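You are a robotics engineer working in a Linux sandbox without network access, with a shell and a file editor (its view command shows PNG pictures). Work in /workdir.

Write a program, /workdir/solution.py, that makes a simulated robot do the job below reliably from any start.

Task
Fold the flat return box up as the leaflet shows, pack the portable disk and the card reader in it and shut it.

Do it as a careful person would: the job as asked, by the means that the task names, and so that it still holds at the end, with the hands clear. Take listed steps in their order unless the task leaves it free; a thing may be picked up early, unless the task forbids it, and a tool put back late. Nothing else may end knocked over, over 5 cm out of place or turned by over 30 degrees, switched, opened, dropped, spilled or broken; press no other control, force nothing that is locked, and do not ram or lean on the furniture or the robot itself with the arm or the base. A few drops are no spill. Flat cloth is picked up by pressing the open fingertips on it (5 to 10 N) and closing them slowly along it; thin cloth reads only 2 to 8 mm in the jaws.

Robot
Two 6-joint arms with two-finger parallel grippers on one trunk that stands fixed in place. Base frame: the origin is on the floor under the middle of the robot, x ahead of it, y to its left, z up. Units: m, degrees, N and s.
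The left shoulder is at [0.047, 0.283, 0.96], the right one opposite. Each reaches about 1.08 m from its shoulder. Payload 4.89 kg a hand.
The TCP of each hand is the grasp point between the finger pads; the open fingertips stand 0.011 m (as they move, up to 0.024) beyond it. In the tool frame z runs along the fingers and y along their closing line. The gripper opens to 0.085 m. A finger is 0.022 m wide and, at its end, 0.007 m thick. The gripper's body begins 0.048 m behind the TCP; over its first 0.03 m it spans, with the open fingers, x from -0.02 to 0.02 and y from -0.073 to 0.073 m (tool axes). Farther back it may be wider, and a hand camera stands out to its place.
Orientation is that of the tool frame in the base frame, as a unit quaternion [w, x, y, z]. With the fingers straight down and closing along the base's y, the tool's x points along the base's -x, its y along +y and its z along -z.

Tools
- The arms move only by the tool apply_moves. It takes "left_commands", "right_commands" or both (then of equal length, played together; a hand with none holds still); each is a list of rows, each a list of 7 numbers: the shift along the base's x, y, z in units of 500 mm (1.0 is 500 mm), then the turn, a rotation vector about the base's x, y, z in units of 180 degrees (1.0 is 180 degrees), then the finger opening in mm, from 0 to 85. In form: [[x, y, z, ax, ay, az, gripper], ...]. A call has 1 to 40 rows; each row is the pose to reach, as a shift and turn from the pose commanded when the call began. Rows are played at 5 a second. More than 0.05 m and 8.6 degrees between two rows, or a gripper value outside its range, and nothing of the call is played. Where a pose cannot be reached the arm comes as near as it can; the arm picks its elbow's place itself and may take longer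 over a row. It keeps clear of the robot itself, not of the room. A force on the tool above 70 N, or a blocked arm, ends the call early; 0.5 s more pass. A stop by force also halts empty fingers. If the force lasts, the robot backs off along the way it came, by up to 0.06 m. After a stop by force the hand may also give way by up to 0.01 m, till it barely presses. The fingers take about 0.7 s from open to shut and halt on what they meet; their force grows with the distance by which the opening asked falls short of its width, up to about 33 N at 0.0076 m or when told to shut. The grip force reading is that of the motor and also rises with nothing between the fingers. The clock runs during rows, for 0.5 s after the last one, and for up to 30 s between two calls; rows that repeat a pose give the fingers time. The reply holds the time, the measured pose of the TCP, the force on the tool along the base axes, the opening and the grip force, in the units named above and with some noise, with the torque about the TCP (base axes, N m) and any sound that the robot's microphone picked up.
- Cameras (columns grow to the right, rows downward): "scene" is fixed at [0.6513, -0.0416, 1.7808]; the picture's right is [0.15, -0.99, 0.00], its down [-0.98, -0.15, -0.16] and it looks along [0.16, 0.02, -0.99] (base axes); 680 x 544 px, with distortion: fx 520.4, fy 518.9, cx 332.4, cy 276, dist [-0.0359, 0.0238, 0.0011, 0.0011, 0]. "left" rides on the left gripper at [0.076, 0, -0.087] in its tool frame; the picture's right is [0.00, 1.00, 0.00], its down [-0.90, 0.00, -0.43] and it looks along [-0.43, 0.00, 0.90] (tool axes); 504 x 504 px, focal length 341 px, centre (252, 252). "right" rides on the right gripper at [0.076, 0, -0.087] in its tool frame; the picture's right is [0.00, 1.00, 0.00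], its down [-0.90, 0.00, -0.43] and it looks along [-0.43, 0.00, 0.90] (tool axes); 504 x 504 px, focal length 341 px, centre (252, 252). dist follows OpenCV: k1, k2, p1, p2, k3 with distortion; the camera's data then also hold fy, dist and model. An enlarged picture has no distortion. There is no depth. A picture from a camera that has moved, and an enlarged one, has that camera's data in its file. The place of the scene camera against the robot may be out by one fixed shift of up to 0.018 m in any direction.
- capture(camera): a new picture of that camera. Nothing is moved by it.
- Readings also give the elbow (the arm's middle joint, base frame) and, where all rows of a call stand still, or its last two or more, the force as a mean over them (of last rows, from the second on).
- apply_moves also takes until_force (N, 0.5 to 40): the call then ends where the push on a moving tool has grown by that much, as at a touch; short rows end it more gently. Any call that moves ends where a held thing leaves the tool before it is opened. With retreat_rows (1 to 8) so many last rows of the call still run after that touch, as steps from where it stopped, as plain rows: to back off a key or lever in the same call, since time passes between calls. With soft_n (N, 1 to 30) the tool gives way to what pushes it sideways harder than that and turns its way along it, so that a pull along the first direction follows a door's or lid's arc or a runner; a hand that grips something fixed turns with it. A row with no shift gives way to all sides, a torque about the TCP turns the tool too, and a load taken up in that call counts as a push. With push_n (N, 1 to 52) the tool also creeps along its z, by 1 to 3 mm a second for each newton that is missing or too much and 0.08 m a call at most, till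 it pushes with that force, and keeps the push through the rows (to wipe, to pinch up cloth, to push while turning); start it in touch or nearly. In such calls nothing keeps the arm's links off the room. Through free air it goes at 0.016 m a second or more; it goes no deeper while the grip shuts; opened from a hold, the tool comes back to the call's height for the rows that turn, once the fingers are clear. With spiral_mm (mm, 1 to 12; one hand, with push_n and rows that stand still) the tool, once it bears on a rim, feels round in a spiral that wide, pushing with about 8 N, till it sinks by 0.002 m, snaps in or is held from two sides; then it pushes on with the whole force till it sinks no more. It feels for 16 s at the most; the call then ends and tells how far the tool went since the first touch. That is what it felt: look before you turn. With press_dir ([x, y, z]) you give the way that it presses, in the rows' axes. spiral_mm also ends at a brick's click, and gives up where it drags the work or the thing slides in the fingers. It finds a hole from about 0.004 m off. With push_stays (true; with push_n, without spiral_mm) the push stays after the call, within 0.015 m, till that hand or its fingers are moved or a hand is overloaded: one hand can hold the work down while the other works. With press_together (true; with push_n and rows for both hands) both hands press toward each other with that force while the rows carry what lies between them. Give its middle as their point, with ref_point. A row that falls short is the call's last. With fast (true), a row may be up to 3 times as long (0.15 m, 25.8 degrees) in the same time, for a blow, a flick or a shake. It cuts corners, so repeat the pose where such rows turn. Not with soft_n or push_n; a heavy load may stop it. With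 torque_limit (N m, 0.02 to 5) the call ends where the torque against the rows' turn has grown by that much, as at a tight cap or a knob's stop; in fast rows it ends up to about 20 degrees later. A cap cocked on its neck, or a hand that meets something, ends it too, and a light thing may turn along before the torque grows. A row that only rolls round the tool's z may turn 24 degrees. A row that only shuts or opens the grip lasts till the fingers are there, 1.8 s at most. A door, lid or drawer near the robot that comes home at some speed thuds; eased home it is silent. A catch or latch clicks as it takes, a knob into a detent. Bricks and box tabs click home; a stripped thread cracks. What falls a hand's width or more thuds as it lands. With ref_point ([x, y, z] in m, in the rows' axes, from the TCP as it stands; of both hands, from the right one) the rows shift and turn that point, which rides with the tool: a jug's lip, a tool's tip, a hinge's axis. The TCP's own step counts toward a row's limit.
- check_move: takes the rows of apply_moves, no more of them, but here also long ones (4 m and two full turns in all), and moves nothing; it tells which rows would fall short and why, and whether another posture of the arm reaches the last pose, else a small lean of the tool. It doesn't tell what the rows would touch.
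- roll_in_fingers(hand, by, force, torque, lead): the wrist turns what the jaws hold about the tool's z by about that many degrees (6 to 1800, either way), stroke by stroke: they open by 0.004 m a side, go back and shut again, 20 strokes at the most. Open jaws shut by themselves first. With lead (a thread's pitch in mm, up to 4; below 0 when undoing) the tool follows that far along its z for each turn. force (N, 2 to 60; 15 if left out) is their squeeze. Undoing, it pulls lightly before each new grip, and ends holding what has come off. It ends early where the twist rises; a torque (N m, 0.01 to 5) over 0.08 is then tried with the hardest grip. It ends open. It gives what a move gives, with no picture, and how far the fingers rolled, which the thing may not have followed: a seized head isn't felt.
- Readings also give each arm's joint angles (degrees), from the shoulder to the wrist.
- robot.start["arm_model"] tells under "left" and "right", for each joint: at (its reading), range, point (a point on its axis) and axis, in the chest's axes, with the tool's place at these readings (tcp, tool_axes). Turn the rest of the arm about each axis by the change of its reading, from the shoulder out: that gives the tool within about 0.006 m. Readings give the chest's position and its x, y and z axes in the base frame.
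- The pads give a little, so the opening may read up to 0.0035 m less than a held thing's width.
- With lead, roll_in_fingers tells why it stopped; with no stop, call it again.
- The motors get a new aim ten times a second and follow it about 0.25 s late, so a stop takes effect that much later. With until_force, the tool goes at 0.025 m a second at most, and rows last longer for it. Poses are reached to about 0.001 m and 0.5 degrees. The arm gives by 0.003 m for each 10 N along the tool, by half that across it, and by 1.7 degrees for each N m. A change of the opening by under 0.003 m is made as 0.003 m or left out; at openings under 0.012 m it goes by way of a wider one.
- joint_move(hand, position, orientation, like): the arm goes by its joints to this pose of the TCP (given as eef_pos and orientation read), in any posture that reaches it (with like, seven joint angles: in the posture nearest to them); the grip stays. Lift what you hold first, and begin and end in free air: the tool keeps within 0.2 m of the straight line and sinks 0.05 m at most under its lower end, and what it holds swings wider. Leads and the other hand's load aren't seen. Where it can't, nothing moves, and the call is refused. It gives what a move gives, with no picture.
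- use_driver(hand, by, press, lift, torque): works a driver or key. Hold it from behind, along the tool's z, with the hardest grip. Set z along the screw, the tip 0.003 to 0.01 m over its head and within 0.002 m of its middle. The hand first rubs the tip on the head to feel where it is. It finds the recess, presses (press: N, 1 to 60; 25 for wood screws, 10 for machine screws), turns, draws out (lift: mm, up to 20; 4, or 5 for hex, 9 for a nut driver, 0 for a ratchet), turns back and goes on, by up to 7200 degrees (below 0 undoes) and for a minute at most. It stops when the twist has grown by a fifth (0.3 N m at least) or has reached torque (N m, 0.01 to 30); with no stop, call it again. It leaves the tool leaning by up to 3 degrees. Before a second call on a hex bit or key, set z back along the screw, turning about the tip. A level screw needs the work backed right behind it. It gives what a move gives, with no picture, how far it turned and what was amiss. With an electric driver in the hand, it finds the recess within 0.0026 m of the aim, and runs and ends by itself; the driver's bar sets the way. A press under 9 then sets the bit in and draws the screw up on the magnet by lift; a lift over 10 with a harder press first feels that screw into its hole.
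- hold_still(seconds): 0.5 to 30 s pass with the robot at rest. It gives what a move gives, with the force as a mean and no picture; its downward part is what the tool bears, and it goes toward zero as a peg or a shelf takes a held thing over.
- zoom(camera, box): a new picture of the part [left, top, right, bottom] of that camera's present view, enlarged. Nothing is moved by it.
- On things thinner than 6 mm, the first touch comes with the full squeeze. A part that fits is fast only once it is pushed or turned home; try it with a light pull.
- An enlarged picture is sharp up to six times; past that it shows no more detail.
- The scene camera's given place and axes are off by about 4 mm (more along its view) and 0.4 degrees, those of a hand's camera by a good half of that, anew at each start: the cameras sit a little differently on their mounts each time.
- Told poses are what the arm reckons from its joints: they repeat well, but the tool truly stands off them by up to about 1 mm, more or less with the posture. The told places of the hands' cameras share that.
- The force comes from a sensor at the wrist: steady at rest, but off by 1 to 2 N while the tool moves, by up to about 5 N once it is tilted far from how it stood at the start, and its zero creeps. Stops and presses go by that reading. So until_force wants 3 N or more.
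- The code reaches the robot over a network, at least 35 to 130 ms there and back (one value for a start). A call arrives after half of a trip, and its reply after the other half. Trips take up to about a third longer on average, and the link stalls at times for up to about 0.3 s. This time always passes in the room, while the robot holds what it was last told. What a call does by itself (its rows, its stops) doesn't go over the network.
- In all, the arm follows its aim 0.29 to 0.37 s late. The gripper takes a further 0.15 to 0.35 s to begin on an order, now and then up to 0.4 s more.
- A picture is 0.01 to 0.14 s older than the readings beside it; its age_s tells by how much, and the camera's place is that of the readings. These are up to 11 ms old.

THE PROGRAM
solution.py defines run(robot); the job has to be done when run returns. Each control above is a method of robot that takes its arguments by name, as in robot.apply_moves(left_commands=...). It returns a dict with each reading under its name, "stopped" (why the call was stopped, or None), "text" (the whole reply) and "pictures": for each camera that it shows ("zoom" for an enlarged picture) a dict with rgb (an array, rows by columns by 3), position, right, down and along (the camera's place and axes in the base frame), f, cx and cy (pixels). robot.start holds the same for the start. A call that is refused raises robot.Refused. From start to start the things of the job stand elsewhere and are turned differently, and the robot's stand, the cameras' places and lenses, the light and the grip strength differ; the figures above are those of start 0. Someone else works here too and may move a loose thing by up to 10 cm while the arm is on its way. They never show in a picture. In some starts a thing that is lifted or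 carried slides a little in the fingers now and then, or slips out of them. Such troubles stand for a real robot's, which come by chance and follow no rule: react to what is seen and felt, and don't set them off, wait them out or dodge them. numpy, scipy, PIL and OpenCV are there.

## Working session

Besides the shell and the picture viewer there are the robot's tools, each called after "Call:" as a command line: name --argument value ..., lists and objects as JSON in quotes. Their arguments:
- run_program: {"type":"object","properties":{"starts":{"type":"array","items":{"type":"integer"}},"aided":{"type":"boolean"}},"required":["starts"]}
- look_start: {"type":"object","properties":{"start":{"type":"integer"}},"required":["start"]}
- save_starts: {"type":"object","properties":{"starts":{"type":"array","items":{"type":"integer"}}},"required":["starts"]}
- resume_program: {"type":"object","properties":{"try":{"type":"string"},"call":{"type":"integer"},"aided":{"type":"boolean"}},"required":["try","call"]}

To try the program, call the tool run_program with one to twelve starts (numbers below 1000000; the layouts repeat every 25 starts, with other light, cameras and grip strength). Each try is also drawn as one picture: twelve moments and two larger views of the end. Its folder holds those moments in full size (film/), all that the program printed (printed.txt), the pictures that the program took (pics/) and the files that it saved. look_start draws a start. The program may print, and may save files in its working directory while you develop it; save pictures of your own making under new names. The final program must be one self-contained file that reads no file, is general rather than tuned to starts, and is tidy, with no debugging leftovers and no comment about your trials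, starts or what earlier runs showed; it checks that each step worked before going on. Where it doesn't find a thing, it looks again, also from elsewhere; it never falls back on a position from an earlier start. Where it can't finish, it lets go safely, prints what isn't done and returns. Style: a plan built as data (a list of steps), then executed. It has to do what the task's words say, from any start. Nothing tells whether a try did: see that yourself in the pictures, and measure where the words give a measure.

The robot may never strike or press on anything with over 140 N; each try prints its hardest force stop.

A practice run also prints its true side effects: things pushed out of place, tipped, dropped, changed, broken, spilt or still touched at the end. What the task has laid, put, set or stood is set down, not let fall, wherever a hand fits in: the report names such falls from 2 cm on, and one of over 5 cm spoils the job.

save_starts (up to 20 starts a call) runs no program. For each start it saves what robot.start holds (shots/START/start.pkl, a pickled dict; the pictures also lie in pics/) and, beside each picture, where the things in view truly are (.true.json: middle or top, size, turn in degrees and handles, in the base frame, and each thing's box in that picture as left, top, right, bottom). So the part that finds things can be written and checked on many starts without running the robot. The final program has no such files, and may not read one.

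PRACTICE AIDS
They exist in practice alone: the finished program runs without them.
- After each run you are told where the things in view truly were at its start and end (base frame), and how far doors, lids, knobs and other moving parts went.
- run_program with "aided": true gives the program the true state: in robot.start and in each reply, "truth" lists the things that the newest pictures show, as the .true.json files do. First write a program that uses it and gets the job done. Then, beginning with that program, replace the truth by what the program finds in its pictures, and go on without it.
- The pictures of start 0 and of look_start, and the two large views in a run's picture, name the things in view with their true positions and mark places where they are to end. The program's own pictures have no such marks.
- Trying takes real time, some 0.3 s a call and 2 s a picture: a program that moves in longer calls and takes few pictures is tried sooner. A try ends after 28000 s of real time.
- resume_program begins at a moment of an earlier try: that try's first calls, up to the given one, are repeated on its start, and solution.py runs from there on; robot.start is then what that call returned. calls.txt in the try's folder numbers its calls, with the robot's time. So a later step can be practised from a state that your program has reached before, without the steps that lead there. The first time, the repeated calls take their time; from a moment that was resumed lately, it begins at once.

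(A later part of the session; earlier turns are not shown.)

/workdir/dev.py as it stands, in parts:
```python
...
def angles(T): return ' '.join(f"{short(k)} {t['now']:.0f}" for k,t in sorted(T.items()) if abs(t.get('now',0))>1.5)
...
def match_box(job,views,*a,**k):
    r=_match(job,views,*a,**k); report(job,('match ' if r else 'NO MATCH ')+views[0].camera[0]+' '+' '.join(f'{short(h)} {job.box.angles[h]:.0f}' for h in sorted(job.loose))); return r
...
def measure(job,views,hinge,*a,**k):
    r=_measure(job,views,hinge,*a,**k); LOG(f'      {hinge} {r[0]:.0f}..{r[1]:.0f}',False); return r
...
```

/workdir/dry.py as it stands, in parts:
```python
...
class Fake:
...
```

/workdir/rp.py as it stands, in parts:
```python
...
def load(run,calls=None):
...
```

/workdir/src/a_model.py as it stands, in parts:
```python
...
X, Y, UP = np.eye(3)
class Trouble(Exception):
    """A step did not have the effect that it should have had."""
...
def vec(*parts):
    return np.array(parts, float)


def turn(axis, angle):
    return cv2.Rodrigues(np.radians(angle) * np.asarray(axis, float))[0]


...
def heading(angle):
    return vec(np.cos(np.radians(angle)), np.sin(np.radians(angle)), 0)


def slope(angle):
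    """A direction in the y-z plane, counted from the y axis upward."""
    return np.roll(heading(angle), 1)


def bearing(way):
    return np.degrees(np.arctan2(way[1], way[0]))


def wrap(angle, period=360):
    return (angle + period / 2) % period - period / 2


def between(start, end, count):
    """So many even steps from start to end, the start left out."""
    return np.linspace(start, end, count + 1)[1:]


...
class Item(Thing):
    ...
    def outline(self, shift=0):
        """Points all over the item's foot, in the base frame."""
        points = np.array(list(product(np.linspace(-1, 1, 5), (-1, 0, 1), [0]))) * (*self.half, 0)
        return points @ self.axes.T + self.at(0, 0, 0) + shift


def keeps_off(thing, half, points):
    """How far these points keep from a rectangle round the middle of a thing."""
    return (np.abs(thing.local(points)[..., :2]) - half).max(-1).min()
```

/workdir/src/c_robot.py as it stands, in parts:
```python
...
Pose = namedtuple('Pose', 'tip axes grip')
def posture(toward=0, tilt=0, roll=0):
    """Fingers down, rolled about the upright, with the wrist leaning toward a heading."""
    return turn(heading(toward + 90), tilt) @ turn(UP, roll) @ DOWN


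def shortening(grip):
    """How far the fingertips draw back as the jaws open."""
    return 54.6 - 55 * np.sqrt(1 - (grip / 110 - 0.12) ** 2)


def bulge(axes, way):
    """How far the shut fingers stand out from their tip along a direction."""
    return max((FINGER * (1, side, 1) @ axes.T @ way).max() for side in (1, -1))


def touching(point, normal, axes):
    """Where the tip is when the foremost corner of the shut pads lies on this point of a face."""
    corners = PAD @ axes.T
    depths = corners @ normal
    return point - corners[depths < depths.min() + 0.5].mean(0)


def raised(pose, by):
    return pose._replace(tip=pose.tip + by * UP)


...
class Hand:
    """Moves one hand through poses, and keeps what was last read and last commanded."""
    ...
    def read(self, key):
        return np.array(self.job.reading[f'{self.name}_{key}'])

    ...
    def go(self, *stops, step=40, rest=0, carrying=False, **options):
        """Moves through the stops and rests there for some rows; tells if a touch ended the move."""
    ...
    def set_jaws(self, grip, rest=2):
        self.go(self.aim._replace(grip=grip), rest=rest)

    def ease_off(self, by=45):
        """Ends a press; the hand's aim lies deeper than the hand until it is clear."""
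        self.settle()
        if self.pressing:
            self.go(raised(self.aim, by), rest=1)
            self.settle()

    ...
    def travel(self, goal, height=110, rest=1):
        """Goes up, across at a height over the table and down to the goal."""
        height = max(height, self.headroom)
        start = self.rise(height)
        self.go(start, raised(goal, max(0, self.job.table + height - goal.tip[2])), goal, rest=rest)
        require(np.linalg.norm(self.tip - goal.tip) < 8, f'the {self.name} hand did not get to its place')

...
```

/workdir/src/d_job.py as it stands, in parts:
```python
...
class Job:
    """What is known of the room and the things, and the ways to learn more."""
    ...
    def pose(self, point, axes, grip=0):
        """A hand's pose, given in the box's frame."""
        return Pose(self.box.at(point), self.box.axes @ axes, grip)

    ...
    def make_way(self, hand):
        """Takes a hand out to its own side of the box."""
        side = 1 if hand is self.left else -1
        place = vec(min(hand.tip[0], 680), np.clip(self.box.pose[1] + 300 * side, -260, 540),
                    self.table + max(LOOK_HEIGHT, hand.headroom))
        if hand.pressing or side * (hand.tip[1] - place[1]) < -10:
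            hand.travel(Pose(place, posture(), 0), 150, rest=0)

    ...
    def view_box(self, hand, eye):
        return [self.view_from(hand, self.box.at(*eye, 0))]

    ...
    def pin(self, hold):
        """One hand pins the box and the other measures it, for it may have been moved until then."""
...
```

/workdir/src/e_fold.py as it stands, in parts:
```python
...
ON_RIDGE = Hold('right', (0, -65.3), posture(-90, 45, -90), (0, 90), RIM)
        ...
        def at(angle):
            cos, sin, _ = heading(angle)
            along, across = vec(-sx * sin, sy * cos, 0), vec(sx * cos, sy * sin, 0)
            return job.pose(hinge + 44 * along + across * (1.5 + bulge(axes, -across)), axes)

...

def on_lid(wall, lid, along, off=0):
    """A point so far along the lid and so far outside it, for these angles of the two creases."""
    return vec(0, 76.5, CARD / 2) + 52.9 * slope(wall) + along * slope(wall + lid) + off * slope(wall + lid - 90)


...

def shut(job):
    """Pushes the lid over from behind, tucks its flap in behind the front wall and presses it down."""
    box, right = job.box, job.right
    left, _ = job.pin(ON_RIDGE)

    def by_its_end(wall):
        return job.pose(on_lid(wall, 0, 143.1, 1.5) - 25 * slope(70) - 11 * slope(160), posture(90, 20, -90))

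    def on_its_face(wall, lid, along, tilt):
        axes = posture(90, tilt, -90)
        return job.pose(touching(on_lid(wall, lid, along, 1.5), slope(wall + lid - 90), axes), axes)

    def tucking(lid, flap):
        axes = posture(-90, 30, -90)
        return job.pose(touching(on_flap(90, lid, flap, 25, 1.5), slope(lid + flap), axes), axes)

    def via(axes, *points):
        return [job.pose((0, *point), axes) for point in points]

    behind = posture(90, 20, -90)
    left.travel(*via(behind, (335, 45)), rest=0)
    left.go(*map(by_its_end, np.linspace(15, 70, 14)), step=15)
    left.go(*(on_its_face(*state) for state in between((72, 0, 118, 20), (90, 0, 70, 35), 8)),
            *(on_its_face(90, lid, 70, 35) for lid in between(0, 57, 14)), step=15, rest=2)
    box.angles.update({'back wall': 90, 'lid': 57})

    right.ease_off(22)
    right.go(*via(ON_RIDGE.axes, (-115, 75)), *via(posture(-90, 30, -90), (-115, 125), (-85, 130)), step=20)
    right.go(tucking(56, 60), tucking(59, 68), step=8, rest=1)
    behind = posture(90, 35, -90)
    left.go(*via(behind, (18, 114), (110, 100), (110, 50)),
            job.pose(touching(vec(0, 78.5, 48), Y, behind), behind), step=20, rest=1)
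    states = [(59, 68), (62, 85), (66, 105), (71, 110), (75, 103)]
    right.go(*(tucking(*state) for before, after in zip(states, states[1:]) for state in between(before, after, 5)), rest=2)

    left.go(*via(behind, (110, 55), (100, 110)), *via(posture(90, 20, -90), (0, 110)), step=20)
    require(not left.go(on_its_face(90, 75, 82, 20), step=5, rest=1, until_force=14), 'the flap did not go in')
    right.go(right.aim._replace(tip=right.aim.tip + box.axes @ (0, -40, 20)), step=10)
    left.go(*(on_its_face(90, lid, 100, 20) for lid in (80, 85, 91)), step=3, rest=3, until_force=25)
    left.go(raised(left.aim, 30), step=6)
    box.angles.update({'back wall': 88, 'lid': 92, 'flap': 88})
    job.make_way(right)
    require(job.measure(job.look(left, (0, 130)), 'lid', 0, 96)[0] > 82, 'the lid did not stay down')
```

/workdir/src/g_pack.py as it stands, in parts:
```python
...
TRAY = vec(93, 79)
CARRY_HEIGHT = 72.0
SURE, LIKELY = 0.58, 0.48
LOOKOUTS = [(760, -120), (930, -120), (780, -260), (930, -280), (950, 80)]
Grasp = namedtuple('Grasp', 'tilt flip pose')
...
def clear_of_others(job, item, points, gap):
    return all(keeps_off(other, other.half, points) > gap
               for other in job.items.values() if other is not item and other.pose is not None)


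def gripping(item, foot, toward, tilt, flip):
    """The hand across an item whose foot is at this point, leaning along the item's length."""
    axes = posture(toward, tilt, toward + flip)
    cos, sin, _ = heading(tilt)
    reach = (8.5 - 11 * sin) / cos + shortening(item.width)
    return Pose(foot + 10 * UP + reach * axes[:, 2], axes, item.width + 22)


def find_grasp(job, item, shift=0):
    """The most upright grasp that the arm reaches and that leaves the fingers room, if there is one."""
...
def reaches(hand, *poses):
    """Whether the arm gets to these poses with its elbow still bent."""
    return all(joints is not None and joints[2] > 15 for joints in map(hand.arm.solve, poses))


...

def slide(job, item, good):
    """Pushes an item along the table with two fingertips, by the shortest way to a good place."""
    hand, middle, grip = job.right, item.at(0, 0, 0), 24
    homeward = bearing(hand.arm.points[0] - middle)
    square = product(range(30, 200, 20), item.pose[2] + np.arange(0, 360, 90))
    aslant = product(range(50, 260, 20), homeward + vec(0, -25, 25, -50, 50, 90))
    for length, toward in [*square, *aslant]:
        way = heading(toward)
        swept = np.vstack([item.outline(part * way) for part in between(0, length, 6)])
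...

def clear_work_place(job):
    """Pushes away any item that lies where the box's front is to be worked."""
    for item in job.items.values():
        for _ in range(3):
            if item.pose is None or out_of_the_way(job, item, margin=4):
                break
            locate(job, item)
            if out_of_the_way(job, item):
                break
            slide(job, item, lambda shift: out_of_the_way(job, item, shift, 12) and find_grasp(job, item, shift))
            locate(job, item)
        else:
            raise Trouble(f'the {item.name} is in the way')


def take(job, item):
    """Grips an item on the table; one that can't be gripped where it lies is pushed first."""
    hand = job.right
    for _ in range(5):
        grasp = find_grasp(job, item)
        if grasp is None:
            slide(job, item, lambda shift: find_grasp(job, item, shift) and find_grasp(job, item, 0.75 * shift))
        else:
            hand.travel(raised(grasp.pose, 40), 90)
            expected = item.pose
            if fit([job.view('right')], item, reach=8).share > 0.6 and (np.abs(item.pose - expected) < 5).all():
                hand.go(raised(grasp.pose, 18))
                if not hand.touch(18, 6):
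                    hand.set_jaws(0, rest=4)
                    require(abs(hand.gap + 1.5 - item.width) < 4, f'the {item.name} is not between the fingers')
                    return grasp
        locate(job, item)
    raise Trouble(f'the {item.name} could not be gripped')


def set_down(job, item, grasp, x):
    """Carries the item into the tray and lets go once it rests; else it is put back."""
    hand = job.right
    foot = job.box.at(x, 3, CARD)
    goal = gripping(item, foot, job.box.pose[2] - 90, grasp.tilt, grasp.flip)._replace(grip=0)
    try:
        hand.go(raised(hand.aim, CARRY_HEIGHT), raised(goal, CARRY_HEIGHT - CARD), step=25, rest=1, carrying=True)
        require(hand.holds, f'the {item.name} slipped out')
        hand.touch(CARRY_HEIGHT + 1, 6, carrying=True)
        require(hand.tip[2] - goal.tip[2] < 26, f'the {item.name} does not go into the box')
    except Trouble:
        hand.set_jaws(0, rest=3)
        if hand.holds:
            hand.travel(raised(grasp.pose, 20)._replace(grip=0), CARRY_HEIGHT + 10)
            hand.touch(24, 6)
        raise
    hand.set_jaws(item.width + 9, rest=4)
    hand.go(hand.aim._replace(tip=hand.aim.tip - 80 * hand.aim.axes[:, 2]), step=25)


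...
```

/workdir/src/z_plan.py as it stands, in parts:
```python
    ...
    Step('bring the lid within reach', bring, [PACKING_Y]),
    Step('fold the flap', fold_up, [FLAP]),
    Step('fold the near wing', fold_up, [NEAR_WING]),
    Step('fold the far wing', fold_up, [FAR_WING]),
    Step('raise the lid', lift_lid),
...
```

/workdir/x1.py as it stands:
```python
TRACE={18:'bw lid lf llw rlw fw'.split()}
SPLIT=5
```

```bash
cd /workdir && cp -r src src_046 && python3 - <<'E'
import re
p='src/e_fold.py'; s=open(p).read()
i=s.index('def shut(job):')
s=s[:i]+'''def shut(job):
    """Pushes the lid over from behind, tucks its flap in behind the front wall and presses it down."""
    box, right, grip = job.box, job.right, 40
    left, _ = job.pin(ON_RIDGE)

    def by_its_end(wall):
        return job.pose(on_lid(wall, 0, 143.1, 1.5) - 25 * slope(70) - 11 * slope(160), posture(90, 20, -90))

    def on_its_face(wall, lid, along, tilt):
        axes = posture(90, tilt, -90)
        return job.pose(touching(on_lid(wall, lid, along, 1.5), slope(wall + lid - 90), axes), axes)

    def astride(lid, along, tilt):
        """One finger bears on the lid, so far along it, and the other on the flap."""
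        axes = turn(X, tilt) @ posture()
        return job.pose(on_lid(90, lid, along, 1.5) + axes @ (0, -grip / 2, shortening(grip)), axes, grip)

    def via(axes, *points):
        return [job.pose((0, *point), axes) for point in points]

    left.travel(*via(posture(90, 20, -90), (335, 45)), rest=0)
    left.go(*map(by_its_end, np.linspace(15, 70, 14)), step=15)
    left.go(*(on_its_face(*state) for state in between((72, 0, 118, 20), (90, 0, 70, 35), 8)),
            *(on_its_face(*state) for state in between((90, 0, 70, 35), (90, 58, 55, 40), 14)), step=15, rest=2)
    box.angles.update(SPRUNG_BACK)

    right.ease_off(22)
    right.go(*via(ON_RIDGE.axes, (-115, 75), (-115, 135)), raised(astride(*TUCKING[0]), 25), step=20)
    right.go(astride(*TUCKING[0]), astride(*TUCKING[1]), step=8, rest=1)
    behind = posture(90, 40, -90)
    left.go(*via(behind, (36, 106), (110, 100), (110, 50)),
            job.pose(touching(vec(0, 78.5, 48), Y, behind), behind), step=20, rest=1)
    states = [state for start, end in zip(TUCKING[1:], TUCKING[2:]) for state in between(start, end, 3)]
    require(not right.go(*(astride(*state) for state in states[:-3]), step=3, until_force=16), 'the flap did not go in')
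    right.go(*(astride(*state) for state in states[-3:]), step=2, rest=3, until_force=25)
    right.go(raised(right.aim, 30), step=6)
    left.go(*via(behind, (110, 55), (120, 110)), step=20)
    job.make_way(left)

    box.angles.update({'back wall': 89, 'lid': 91, 'flap': 89})
    views = job.view_box(right, (0, -110))
    if not (job.match_box(views) and job.measure(views, 'lid', 0, 96)[0] > 82 and box.angles['back wall'] > 80):
        box.angles.update(SPRUNG_BACK)
        raise Trouble('the lid did not stay down')
'''
s=s.replace('''def on_lid(wall, lid, along, off=0):''','''# The lid's angle, how far along it the upper finger bears, and the hand's tilt.
TUCKING = [(57, 127, 10), (61, 124, 14), (63, 118, 17), (66, 108, 17), (71, 105, 19), (75, 107, 20),
           (78, 107, 20), (84, 107, 5), (91.5, 107, -6)]
SPRUNG_BACK = {'back wall': 47, 'lid': 36, 'flap': 60}


def on_lid(wall, lid, along, off=0):''')
open(p,'w').write(s)

p='src/g_pack.py'; s=open(p).read()
i=s.index('def slide(job'); j=s.index('def clear_work_place')
s=s[:i]+'''def homeward(job, item):
    return bearing(job.right.arm.points[0] - item.at(0, 0, 0))


def has_room(job, item, pose):
    """Whether the fingers, in this pose, keep off the box and the other item."""
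    side = pose.grip / 2 + 12
    fingers = pose.tip + np.array(list(product((-13, 13), (-side, side), [0]))) @ pose.axes.T
    return clear_of_others(job, item, fingers, 2) and keeps_off(job.box, TRAY, fingers) > 22


def come_down(job, item, pose):
    """Lowers the fingers beside an item."""
    job.make_way(job.left)
    job.right.travel(raised(pose, 22), 90, rest=0)
    require(not job.right.touch(22, 6), f'the {item.name} is not where it was seen')


def free_shifts(job, item, good):
    """The lengths and headings of the ways along which an item can slide to a good place."""
    square = product(range(30, 200, 20), item.pose[2] + np.arange(0, 360, 90))
    aslant = product(range(50, 260, 20), homeward(job, item) + vec(0, -25, 25, -50, 50, 90))
    for length, toward in [*square, *aslant]:
        shift = length * heading(toward)
        swept = np.vstack([item.outline(part * shift) for part in between(0, 1, 6)])
        if ((item.outline(shift)[:, :2].min(0) > job.corner + 8).all() and clear_of_others(job, item, swept, 6)
                and keeps_off(job.box, TRAY, swept) > 4 and good(shift)):
            yield length, toward


def push(job, item, length, toward):
    """Pushes an item from behind with two fingertips; tells whether the arm could get there."""
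    hand, middle, way, grip = job.right, item.at(0, 0, 0), heading(toward), 24
    depth = ((middle - item.outline()) @ way).max()
    for tilt, flip in ((0, 0), (0, 180), (25, 0), (25, 180), (38, 0), (48, 0), (56, 0)):
        axes = posture(toward, tilt, toward + flip)
        cos, sin, _ = heading(tilt)
        height = 4.5 + 11 * sin - shortening(grip) * cos
        touch = middle + height * UP - way * (depth + (11 + (item.thickness - height) * sin) / cos)
        start, stop = (Pose(touch + way * by, axes, grip) for by in (-9, length))
        if has_room(job, item, start) and reaches(hand, raised(start, 90), start, stop):
            come_down(job, item, start)
            hand.go(stop, step=10, rest=1)
            hand.go(moved(stop, -6 * way))
            item.pose = item.pose + length * way
            return True
    return False


def drag(job, item, length, toward):
    """Takes an item by its near end and drags it; tells whether the arm could get there."""
    hand, shift = job.right, length * heading(toward)
    near = homeward(job, item) + wrap(item.pose[2] - homeward(job, item), 180)
    for skew, depth in product((0, -10, 10, -20, 20, -30, 30), (36, 28, 20)):
        foot = item.at(0, 0, 0) + (item.half[0] - depth) * heading(near)
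        start = gripping(item, foot, near + skew, LONG_TILT, 0)._replace(grip=85)
        if has_room(job, item, start) and reaches(hand, raised(start, 90), start, moved(start, shift)):
            come_down(job, item, start)
            hand.set_jaws(0, rest=4)
            if hand.holds:
                hand.go(moved(hand.aim, shift), step=15, rest=1)
                item.pose = item.pose + shift
            hand.set_jaws(85, rest=4)
            return True
    return False


def swivel(job, item):
    """Turns an item that lies crosswise to the arm, by a push on its far end."""
    hand, home = job.right, homeward(job, item)
    far = home + wrap(item.pose[2] - home, 180) + 180
    outward = heading(far + 90 * np.sign(wrap(home + 180 - far)))
    touch = item.at(0, 0, 11) + (item.half[0] - 10) * heading(far) - item.half[1] * outward
    for length, skew in product((30, 20), (-15, 15, -25, 25)):
        axes = posture(home + skew, LONG_TILT, home + skew)
        start, stop = (Pose(touch + (by - bulge(axes, outward)) * outward, axes, 0) for by in (-8, length))
        if has_room(job, item, start) and reaches(hand, raised(start, 90), start, stop):
            come_down(job, item, start)
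            hand.go(stop, step=8, rest=1)
            hand.go(start)
            return True
    return False


def slide(job, item, good):
    """Moves an item along the table toward a good place, in the simplest way that the arm has."""
    shifts = []
    for shift in free_shifts(job, item, good):
        if push(job, item, *shift):
            return
        shifts.append(shift)
    require(shifts and (any(drag(job, item, *shift) for shift in shifts[:8]) or swivel(job, item)),
            f'the {item.name} cannot be moved to a better place')


'''+s[j:]
s=s.replace("SURE, LIKELY = 0.58, 0.48\n","LONG_TILT = 55.0\nSURE, LIKELY = 0.58, 0.48\n")
s=s.replace("    for _ in range(5):\n        grasp = find_grasp","    for _ in range(7):\n        grasp = find_grasp")
s=s.replace("hand.go(hand.aim._replace(tip=hand.aim.tip - 80 * hand.aim.axes[:, 2]), step=25)","hand.go(moved(hand.aim, -80 * hand.aim.axes[:, 2]), step=25)")
open(p,'w').write(s)
p='src/c_robot.py'; s=open(p).read()
s=s.replace('''def raised(pose, by):
    return pose._replace(tip=pose.tip + by * UP)
''','''def moved(pose, shift):
    return pose._replace(tip=pose.tip + shift)


def raised(pose, by):
    return moved(pose, by * UP)
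''')
open(p,'w').write(s)
E
cat > mc.py <<'E'
import sys; sys.argv=['x']
exec(open('dry.py').read())
slide=_sl
def require(h,t):
    if not h: raise Trouble(t)
Hand.go=lambda h,*a,**k:False; Hand.travel=lambda *a,**k:None; Hand.touch=lambda *a,**k:False; Hand.set_jaws=lambda *a,**k:None; Hand.holds=True
LOG=[]
def wrapf(n):
    f=globals()[n]
    def g(job,it,*a):
        r=f(job,it,*a)
        if r:
            LOG.append(n[0])
            if n=='swivel':
                h=homeward(job,it); far=h+wrap(it.pose[2]-h,180)+180; sg=np.sign(wrap(h+180-far)); it.pose=it.pose+9*heading(far+90*sg)+(0,0,30*sg)
        return r
    globals()[n]=g
for n in('push','drag','swivel'): wrapf(n)
d=pickle.load(open(f'shots/4/start.pkl','rb')); r=Fake(d); job=Job(r)
job.corner=vec(650,-400); job.box.pose=job.work_pose=vec(765,122,0)
for name in job.items:
  it=job.items[name]; it.floor=740
  for D in (1000,1025,1050,1070,1090):
    out=[]
    for phi in range(-90,90,15):
        it.pose=vec(60,-420,0)+D*heading(14)+(0,0,14+phi); LOG.clear()
        try:
            for k in range(6):
                if find_grasp(job,it): break
                slide(job,it,lambda s:find_grasp(job,it,s) and find_grasp(job,it,0.75*s))
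            else: LOG.append('?')
        except Trouble: LOG.append('X')
        out.append(''.join(LOG) or '-')
    print(name[:4],D,*[f'{o:4}' for o in out],flush=True)
  it.pose=None
E
time python3 mc.py; python3 dry.py v 4 @0 @2 @10 @14 @18 | tail -4
```

```text
port 1000 p    p    p    -    -    -    -    -    -    -    p    p   
port 1025 sd   p    d    d    -    d    d    -    -    d    d    d   
port 1050 sd   sd   d    d    d    d    d    d    d    d    d    sd  
port 1070 sX   sX   sX   d    d    d    d    d    d    d    d    sd  
port 1090 sX   X    X    X    X    d    d    d    d    d    X    X   
card 1000 p    p    p    -    -    -    -    -    -    -    p    p   
Still running in the background as job /tmp/bash_jobs.1000/4a8d0f857047 (pid 6061).
```

```bash
cd /workdir && kill -- -$(cat /tmp/bash_jobs.1000/4a8d0f857047/pid); cat /tmp/bash_jobs.1000/4a8d0f857047/stdout | tail -4; python3 dry.py v 4 @0 @1 @2 @3 @10 @14 @18 | tail -4; python3 build.py from=046_start16:18 only=18 extra=x1.py loud=0
```

```text
port 1050 sd   sd   d    d    d    d    d    d    d    d    d    sd  
port 1070 sX   sX   sX   d    d    d    d    d    d    d    d    sd  
port 1090 sX   X    X    X    X    d    d    d    d    d    X    X   
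card 1000 p    p    p    -    -    -    -    -    -    -    p    p   
  3 fold up the other side: t 150 pics 14 room 34 elbow 31 0 [] []
  10 bring the lid within reach: t 173 pics 16 room 79 elbow 48 0 [] []
  14 raise the lid: t 205 pics 18 room 41 elbow 54 0 [] []
  18 shut the box: t 259 pics 20 room 42 elbow 26 0 [] []
resume runs/046_start16 call 249
```

Call:
resume_program --try "046_start16" --call 249 --aided true

```text
start 16: the program ran to its end; ended at 687 s after 99 calls; force stops 0; side effects: none; picture: runs/048_start16/film.png
truly, at the start (base frame, m): flat return box middle [0.812, 0.089, 0.741], turned 1.0 degrees; portable disk middle [0.843, -0.249, 0.748], turned -138.0 degrees; flat return box inside top [0.812, 0.091, 0.743], turned 1.0 degrees; card reader middle [1.024, -0.329, 0.748], turned -61.0 degrees; flat return box inner wall middle [0.814, -0.073, 0.741], turned to -0.0 degrees (shut 90.0, open 0.0); flat return box left front ear middle [0.695, -0.015, 0.741], turned to -0.0 degrees (shut 90.0, open 0.0); laser pickup middle [0.728, 0.65, 0.745], turned -80.0 degrees; flat return box wall top middle [0.813, -0.044, 0.741], turned to -0.0 degrees (shut 90.0, open 0.0); flat return box front wall middle [0.813, -0.014, 0.741], turned to -0.0 degrees (shut 90.0, open 0.0)
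truly, at the end (base frame, m): laser pickup middle [0.728, 0.65, 0.745], turned -80.0 degrees; flat return box wall top middle [0.768, 0.051, 0.795], turned to 85.8 degrees (shut 90.0, open 0.0); flat return box back wall middle [0.769, 0.201, 0.768], turned to 90.3 degrees (shut 90.0, open 0.0); flat return box front wall middle [0.768, 0.047, 0.768], turned to 89.5 degrees (shut 90.0, open 0.0); flat return box inner wall middle [0.768, 0.054, 0.769], turned to 93.4 degrees (shut 90.0, open 0.0); flat return box lid flap middle [0.768, 0.058, 0.768], turned to 88.6 degrees (shut 90.0, open 0.0)
truly, parts that move: flat return box inner wall turns from 90 (shut) to 0 (open) degrees: -0 at the start, -0 to 94.6 on the way, 93.4 at the end; flat return box left front ear turns from 90 (shut) to 0 (open) degrees: -0 at the start, -0 to 90 on the way, 89.6 at the end; flat return box wall top turns from 90 (shut) to 0 (open) degrees: -0 at the start, -0 to 86.1 on the way, 85.8 at the end; flat return box front wall turns from 90 (shut) to 0 (open) degrees: -0 at the start, -0 to 90.4 on the way, 89.5 at the end; flat return box left side turns from 90 (shut) to 0 (open) degrees: 89.6 at the start, 89.6 to 89.6 on the way, 89.6 at the end; flat return box lid flap turns from 90 (shut) to 0 (open) degrees: 63 at the start, 63 to 94.9 on the way, 88.6 at the end; flat return box left back ear turns from 90 (shut) to 0 (open) degrees: 87.9 at the start, 87.9 to 90.1 on the way, 89.7 at the end; flat return box right side turns from 90 (shut) to 0 (open) degrees: 88.9 at the start, 88.9 to 89.4 on the way, 89.4 at the end
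Done.
```

```bash
cd /workdir; cut -c1-130 runs/048_start16/log.txt | tail -n +22
```

```text
        (292) go l [ 0.1 34.3 92.7] F [-1.1  3.   2.4] gap 0.0
            T bw 90 fw 90 llw 87 lid 49 lf 63 rlw 87 moved [ 0.2  0.6 -0.1]
        (296) go l [ 0.5 23.  93.1] F [-0.4  3.6  3. ] gap 0.0
            T bw 90 fw 90 llw 88 lid 56 lf 63 rlw 87 moved [ 0.2  0.4 -0.1]
        (300) ease_off r [ -1.2 -64.4  69.6] F [1.5 0.9 0.7] gap 0.0
            T bw 90 fw 90 llw 88 lid 57 lf 63 rlw 87 moved [ 0.2  0.4 -0.1]
        (304) shut r [ -0.4 -48.6 144.6] F [-0.1  0.7  0.6] gap 40.0
            T bw 90 fw 90 llw 88 lid 57 lf 63 rlw 87 moved [ 0.3  0.5 -0. ]
        (308) shut r [ -0.4 -50.  109.8] F [0.7 0.2 1.9] gap 40.0
            T bw 90 fw 90 llw 88 lid 61 lf 70 rlw 87 moved [ 0.2  0.4 -0.1]
        (312) shut l [ 0.5 87.1 41.4] F [-1.   1.1  2. ] gap 0.0
            T bw 90 fw 90 llw 88 lid 61 lf 70 rlw 87 moved [ 0.2  0.4 -0.1]
        (316) shut r [  0.2 -49.6  64. ] F [-0.1 -0.2  1.7] gap 40.0
            T bw 90 fw 90 llw 88 lid 84 lf 95 moved [ 0.2  0.6 -0.1]
        (320) shut r [ -0.4 -50.6  53.9] F [-0.2  0.2  1.7] gap 40.0
            T bw 90 fw 90 llw 88 lid 92 lf 89 moved [ 0.1  0.7 -0.1]
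        (324) shut r [ -0.3 -50.2  83.8] F [-0.4  0.2  0.2] gap 40.0
            T bw 90 fw 90 llw 88 lid 92 lf 89 moved [ 0.1  0.7 -0.1]
        (328) shut l [  0.5 119.5 110. ] F [-1.   0.8  1.7] gap 0.0
            T bw 90 fw 90 llw 88 lid 92 lf 89 moved [ 0.1  0.7 -0.1]
        (332) travel l [-90.2 300.1 230.5] F [-0.2  0.8  0.7] gap 0.0
            T bw 90 fw 90 llw 88 lid 92 lf 89 moved [ 0.1  0.7 -0.1]
        (336) travel r [   0.1 -110.3  189.7] F [-0.2  0.5  0.3] gap 0.0
            T bw 90 fw 90 llw 88 lid 92 lf 89 rlw 88 moved [ 0.1  0.7 -0.1]
   [340] match r bw 90 f 89 lw 88 lid 88 rw 86 [769.5 124.6  -0.4] err [1.  0.3 0.1] | bw 90 fw 90 iw 93 llw 88 ls 90 lid 92 lf 89
      lid 84..94
18 shut the box [340] 680s room 41 err [1.  0.3 0.1] | bw 90 fw 90 iw 93 llw 88 ls 90 lid 92 lf 89 rlw 88 rs 89 wt 86
      wall 245 pics 93 moves 149 cpu 4
        (341) travel l [-212.7  373.5  230.1] F [-0.2  0.7  0.7] gap 0.0
            T bw 90 fw 90 llw 88 lid 92 lf 89 rlw 88 moved [-1.  -0.3 -0.1]
        (345) travel r [-206.7 -386.5  229.4] F [0.4 0.6 0.4] gap 0.0
            T bw 90 fw 90 lf 89
```

```bash
cd /workdir && sed -i 's/(91.5, 107, -6)/(90.3, 107, -6)/' src/e_fold.py && ls v pics runs | head -80; ls runs/001*/ runs/001*/pics
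```

```text
pics:

runs:
003_start0
004_start0
005_start0
006_start0
007_start0
008_start0
009_start0
010_start0
011_start0
012_start0
013_start0
014_start0
015_start0
016_start0
017_start0
018_start0
019_start0
020_start0
021_start0
022_start0
023_start0
024_start0
025_start0
026_start0
027_start0
028_start0
029_start0
030_start0
031_start0
032_start0
033_start0
034_start0
035_start0
036_start0
037_start0
038_start0
039_start0
040_start0
040_start22
040_start8
041_start0
041_start18
041_start22
041_start4
042_start0
042_start18
042_start22
042_start4
043_start4
044_start1
044_start16
044_start23
044_start4
044_start8
044_start9
045_start16
045_start23
046_start1
046_start16
046_start18
046_start23
046_start4
046_start8
047_start16
048_start16

v:
g.png
m.png
m0.png
m1.png
m2.png
rect.png
top.png
z.pngls: cannot access 'runs/001*/': No such file or directory
ls: cannot access 'runs/001*/pics': No such file or directory
```

View /workdir/runs/048_start16/film.png

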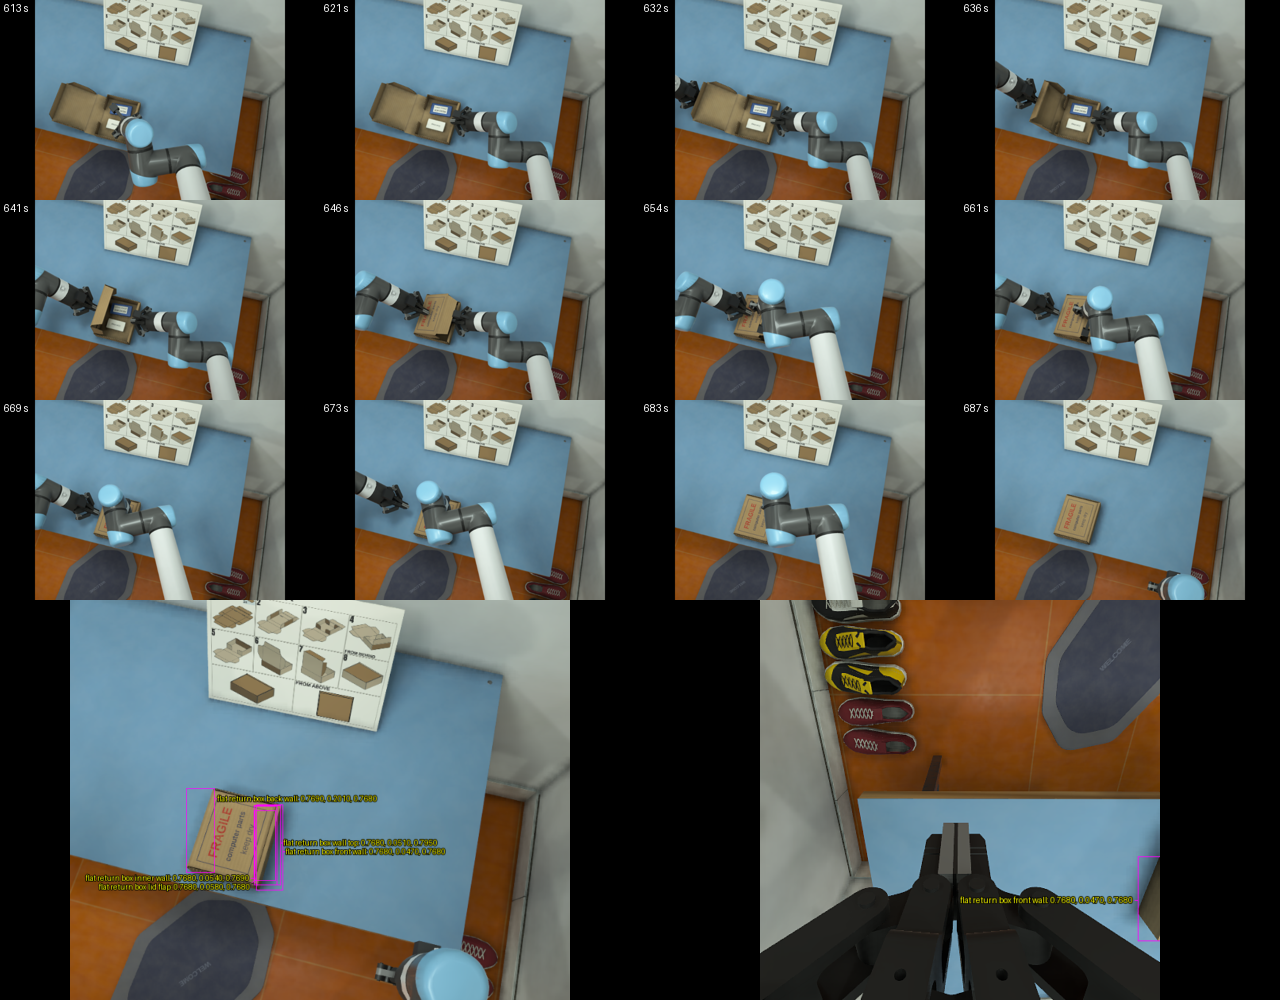

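View /workdir/v/z.png

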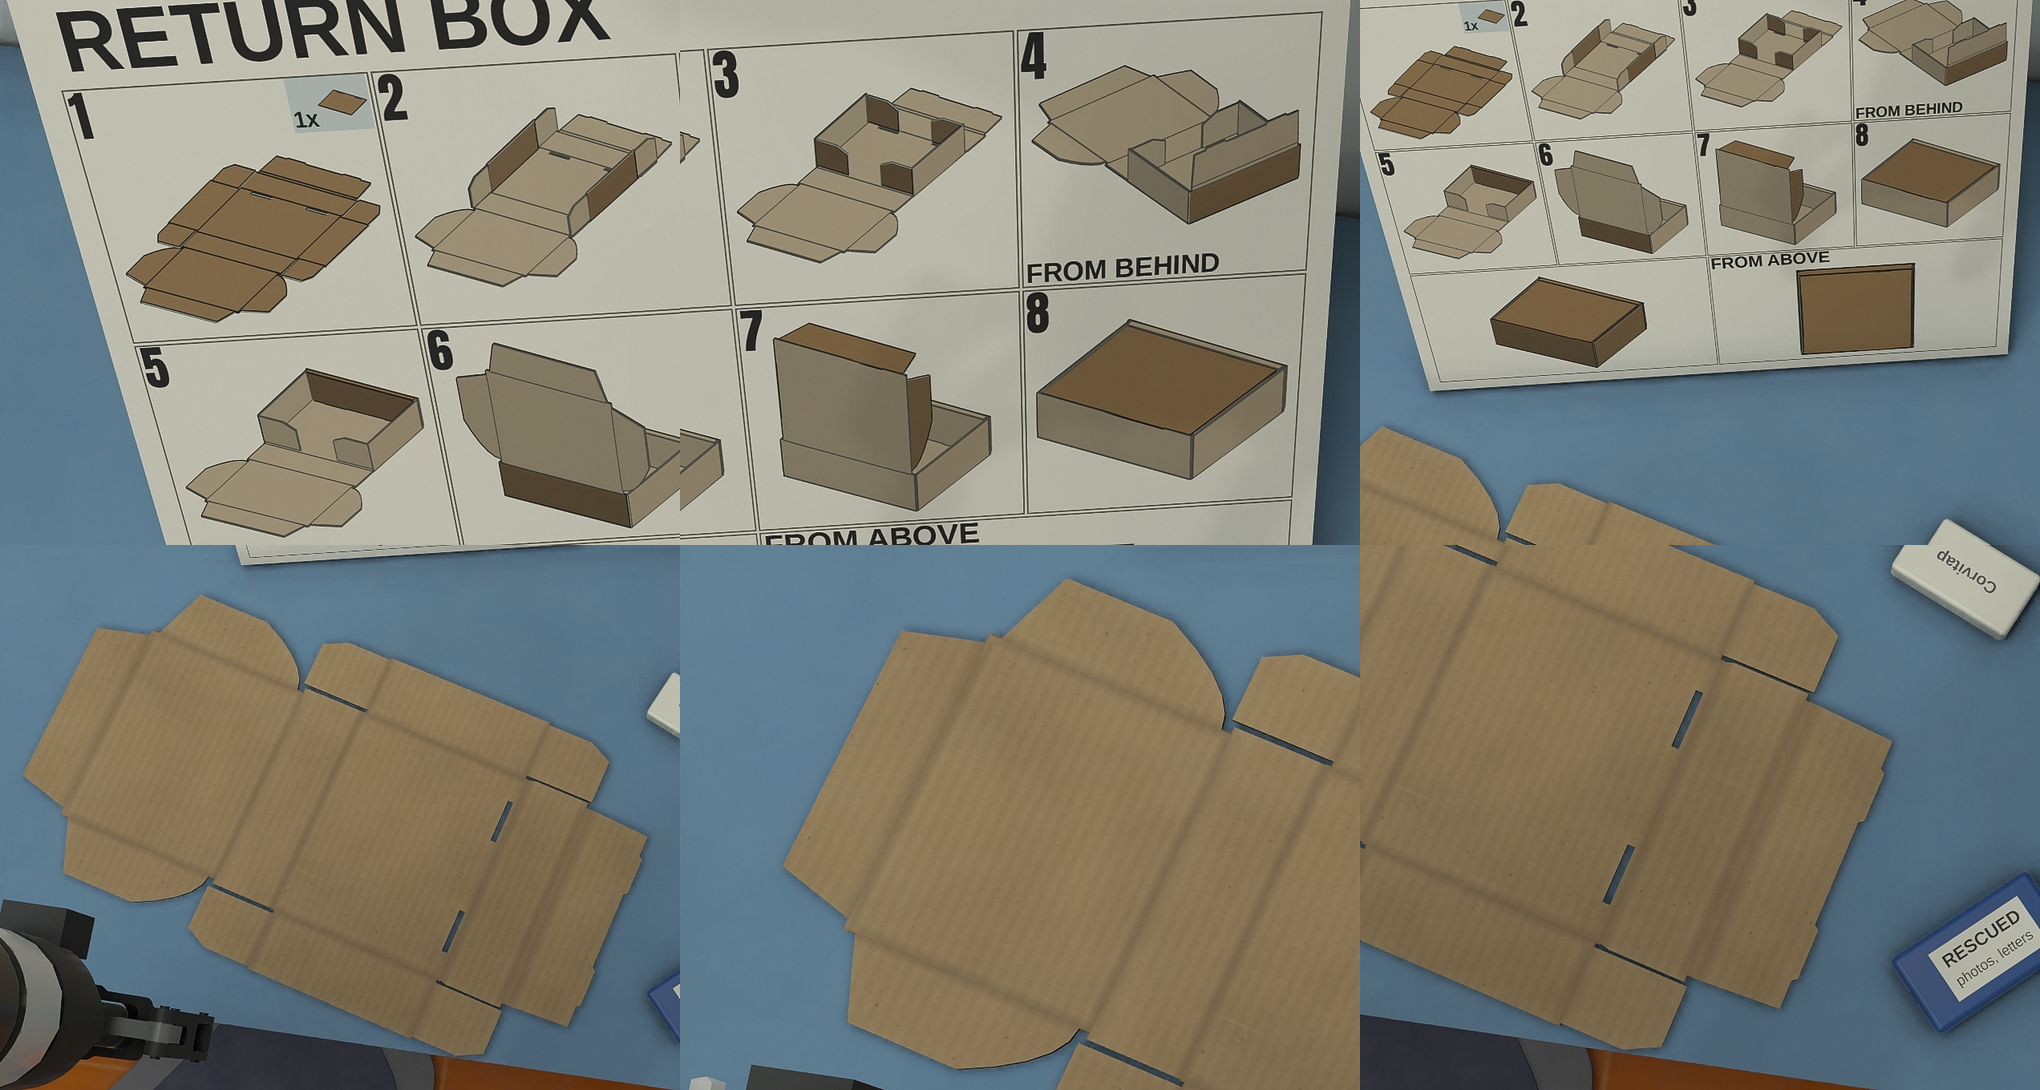

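```bash
cd /workdir && ls runs/003_start0/pics runs/003_start0 | head -30
```

```text
runs/003_start0:
calls.txt
film
film.png
pics
printed.txt
solution.py
z1.png
z2.png
z3.png
z4.png
z5.png
z6.png

runs/003_start0/pics:
000_left.json
000_left.png
000_right.json
000_right.png
000_scene.json
000_scene.png
001_zoom.json
001_zoom.png
002_zoom.json
002_zoom.png
003_zoom.json
003_zoom.png
004_zoom.json
004_zoom.png
005_zoom.json
```

```bash
cd /workdir && sed -i "s/'fold the flap'/'crease the flap'/; s/'fold the near wing'/'crease the near wing'/; s/'fold the far wing'/'crease the far wing'/" src/z_plan.py && python3 build.py loud=0 stop=0
```

```text
(no output)
```

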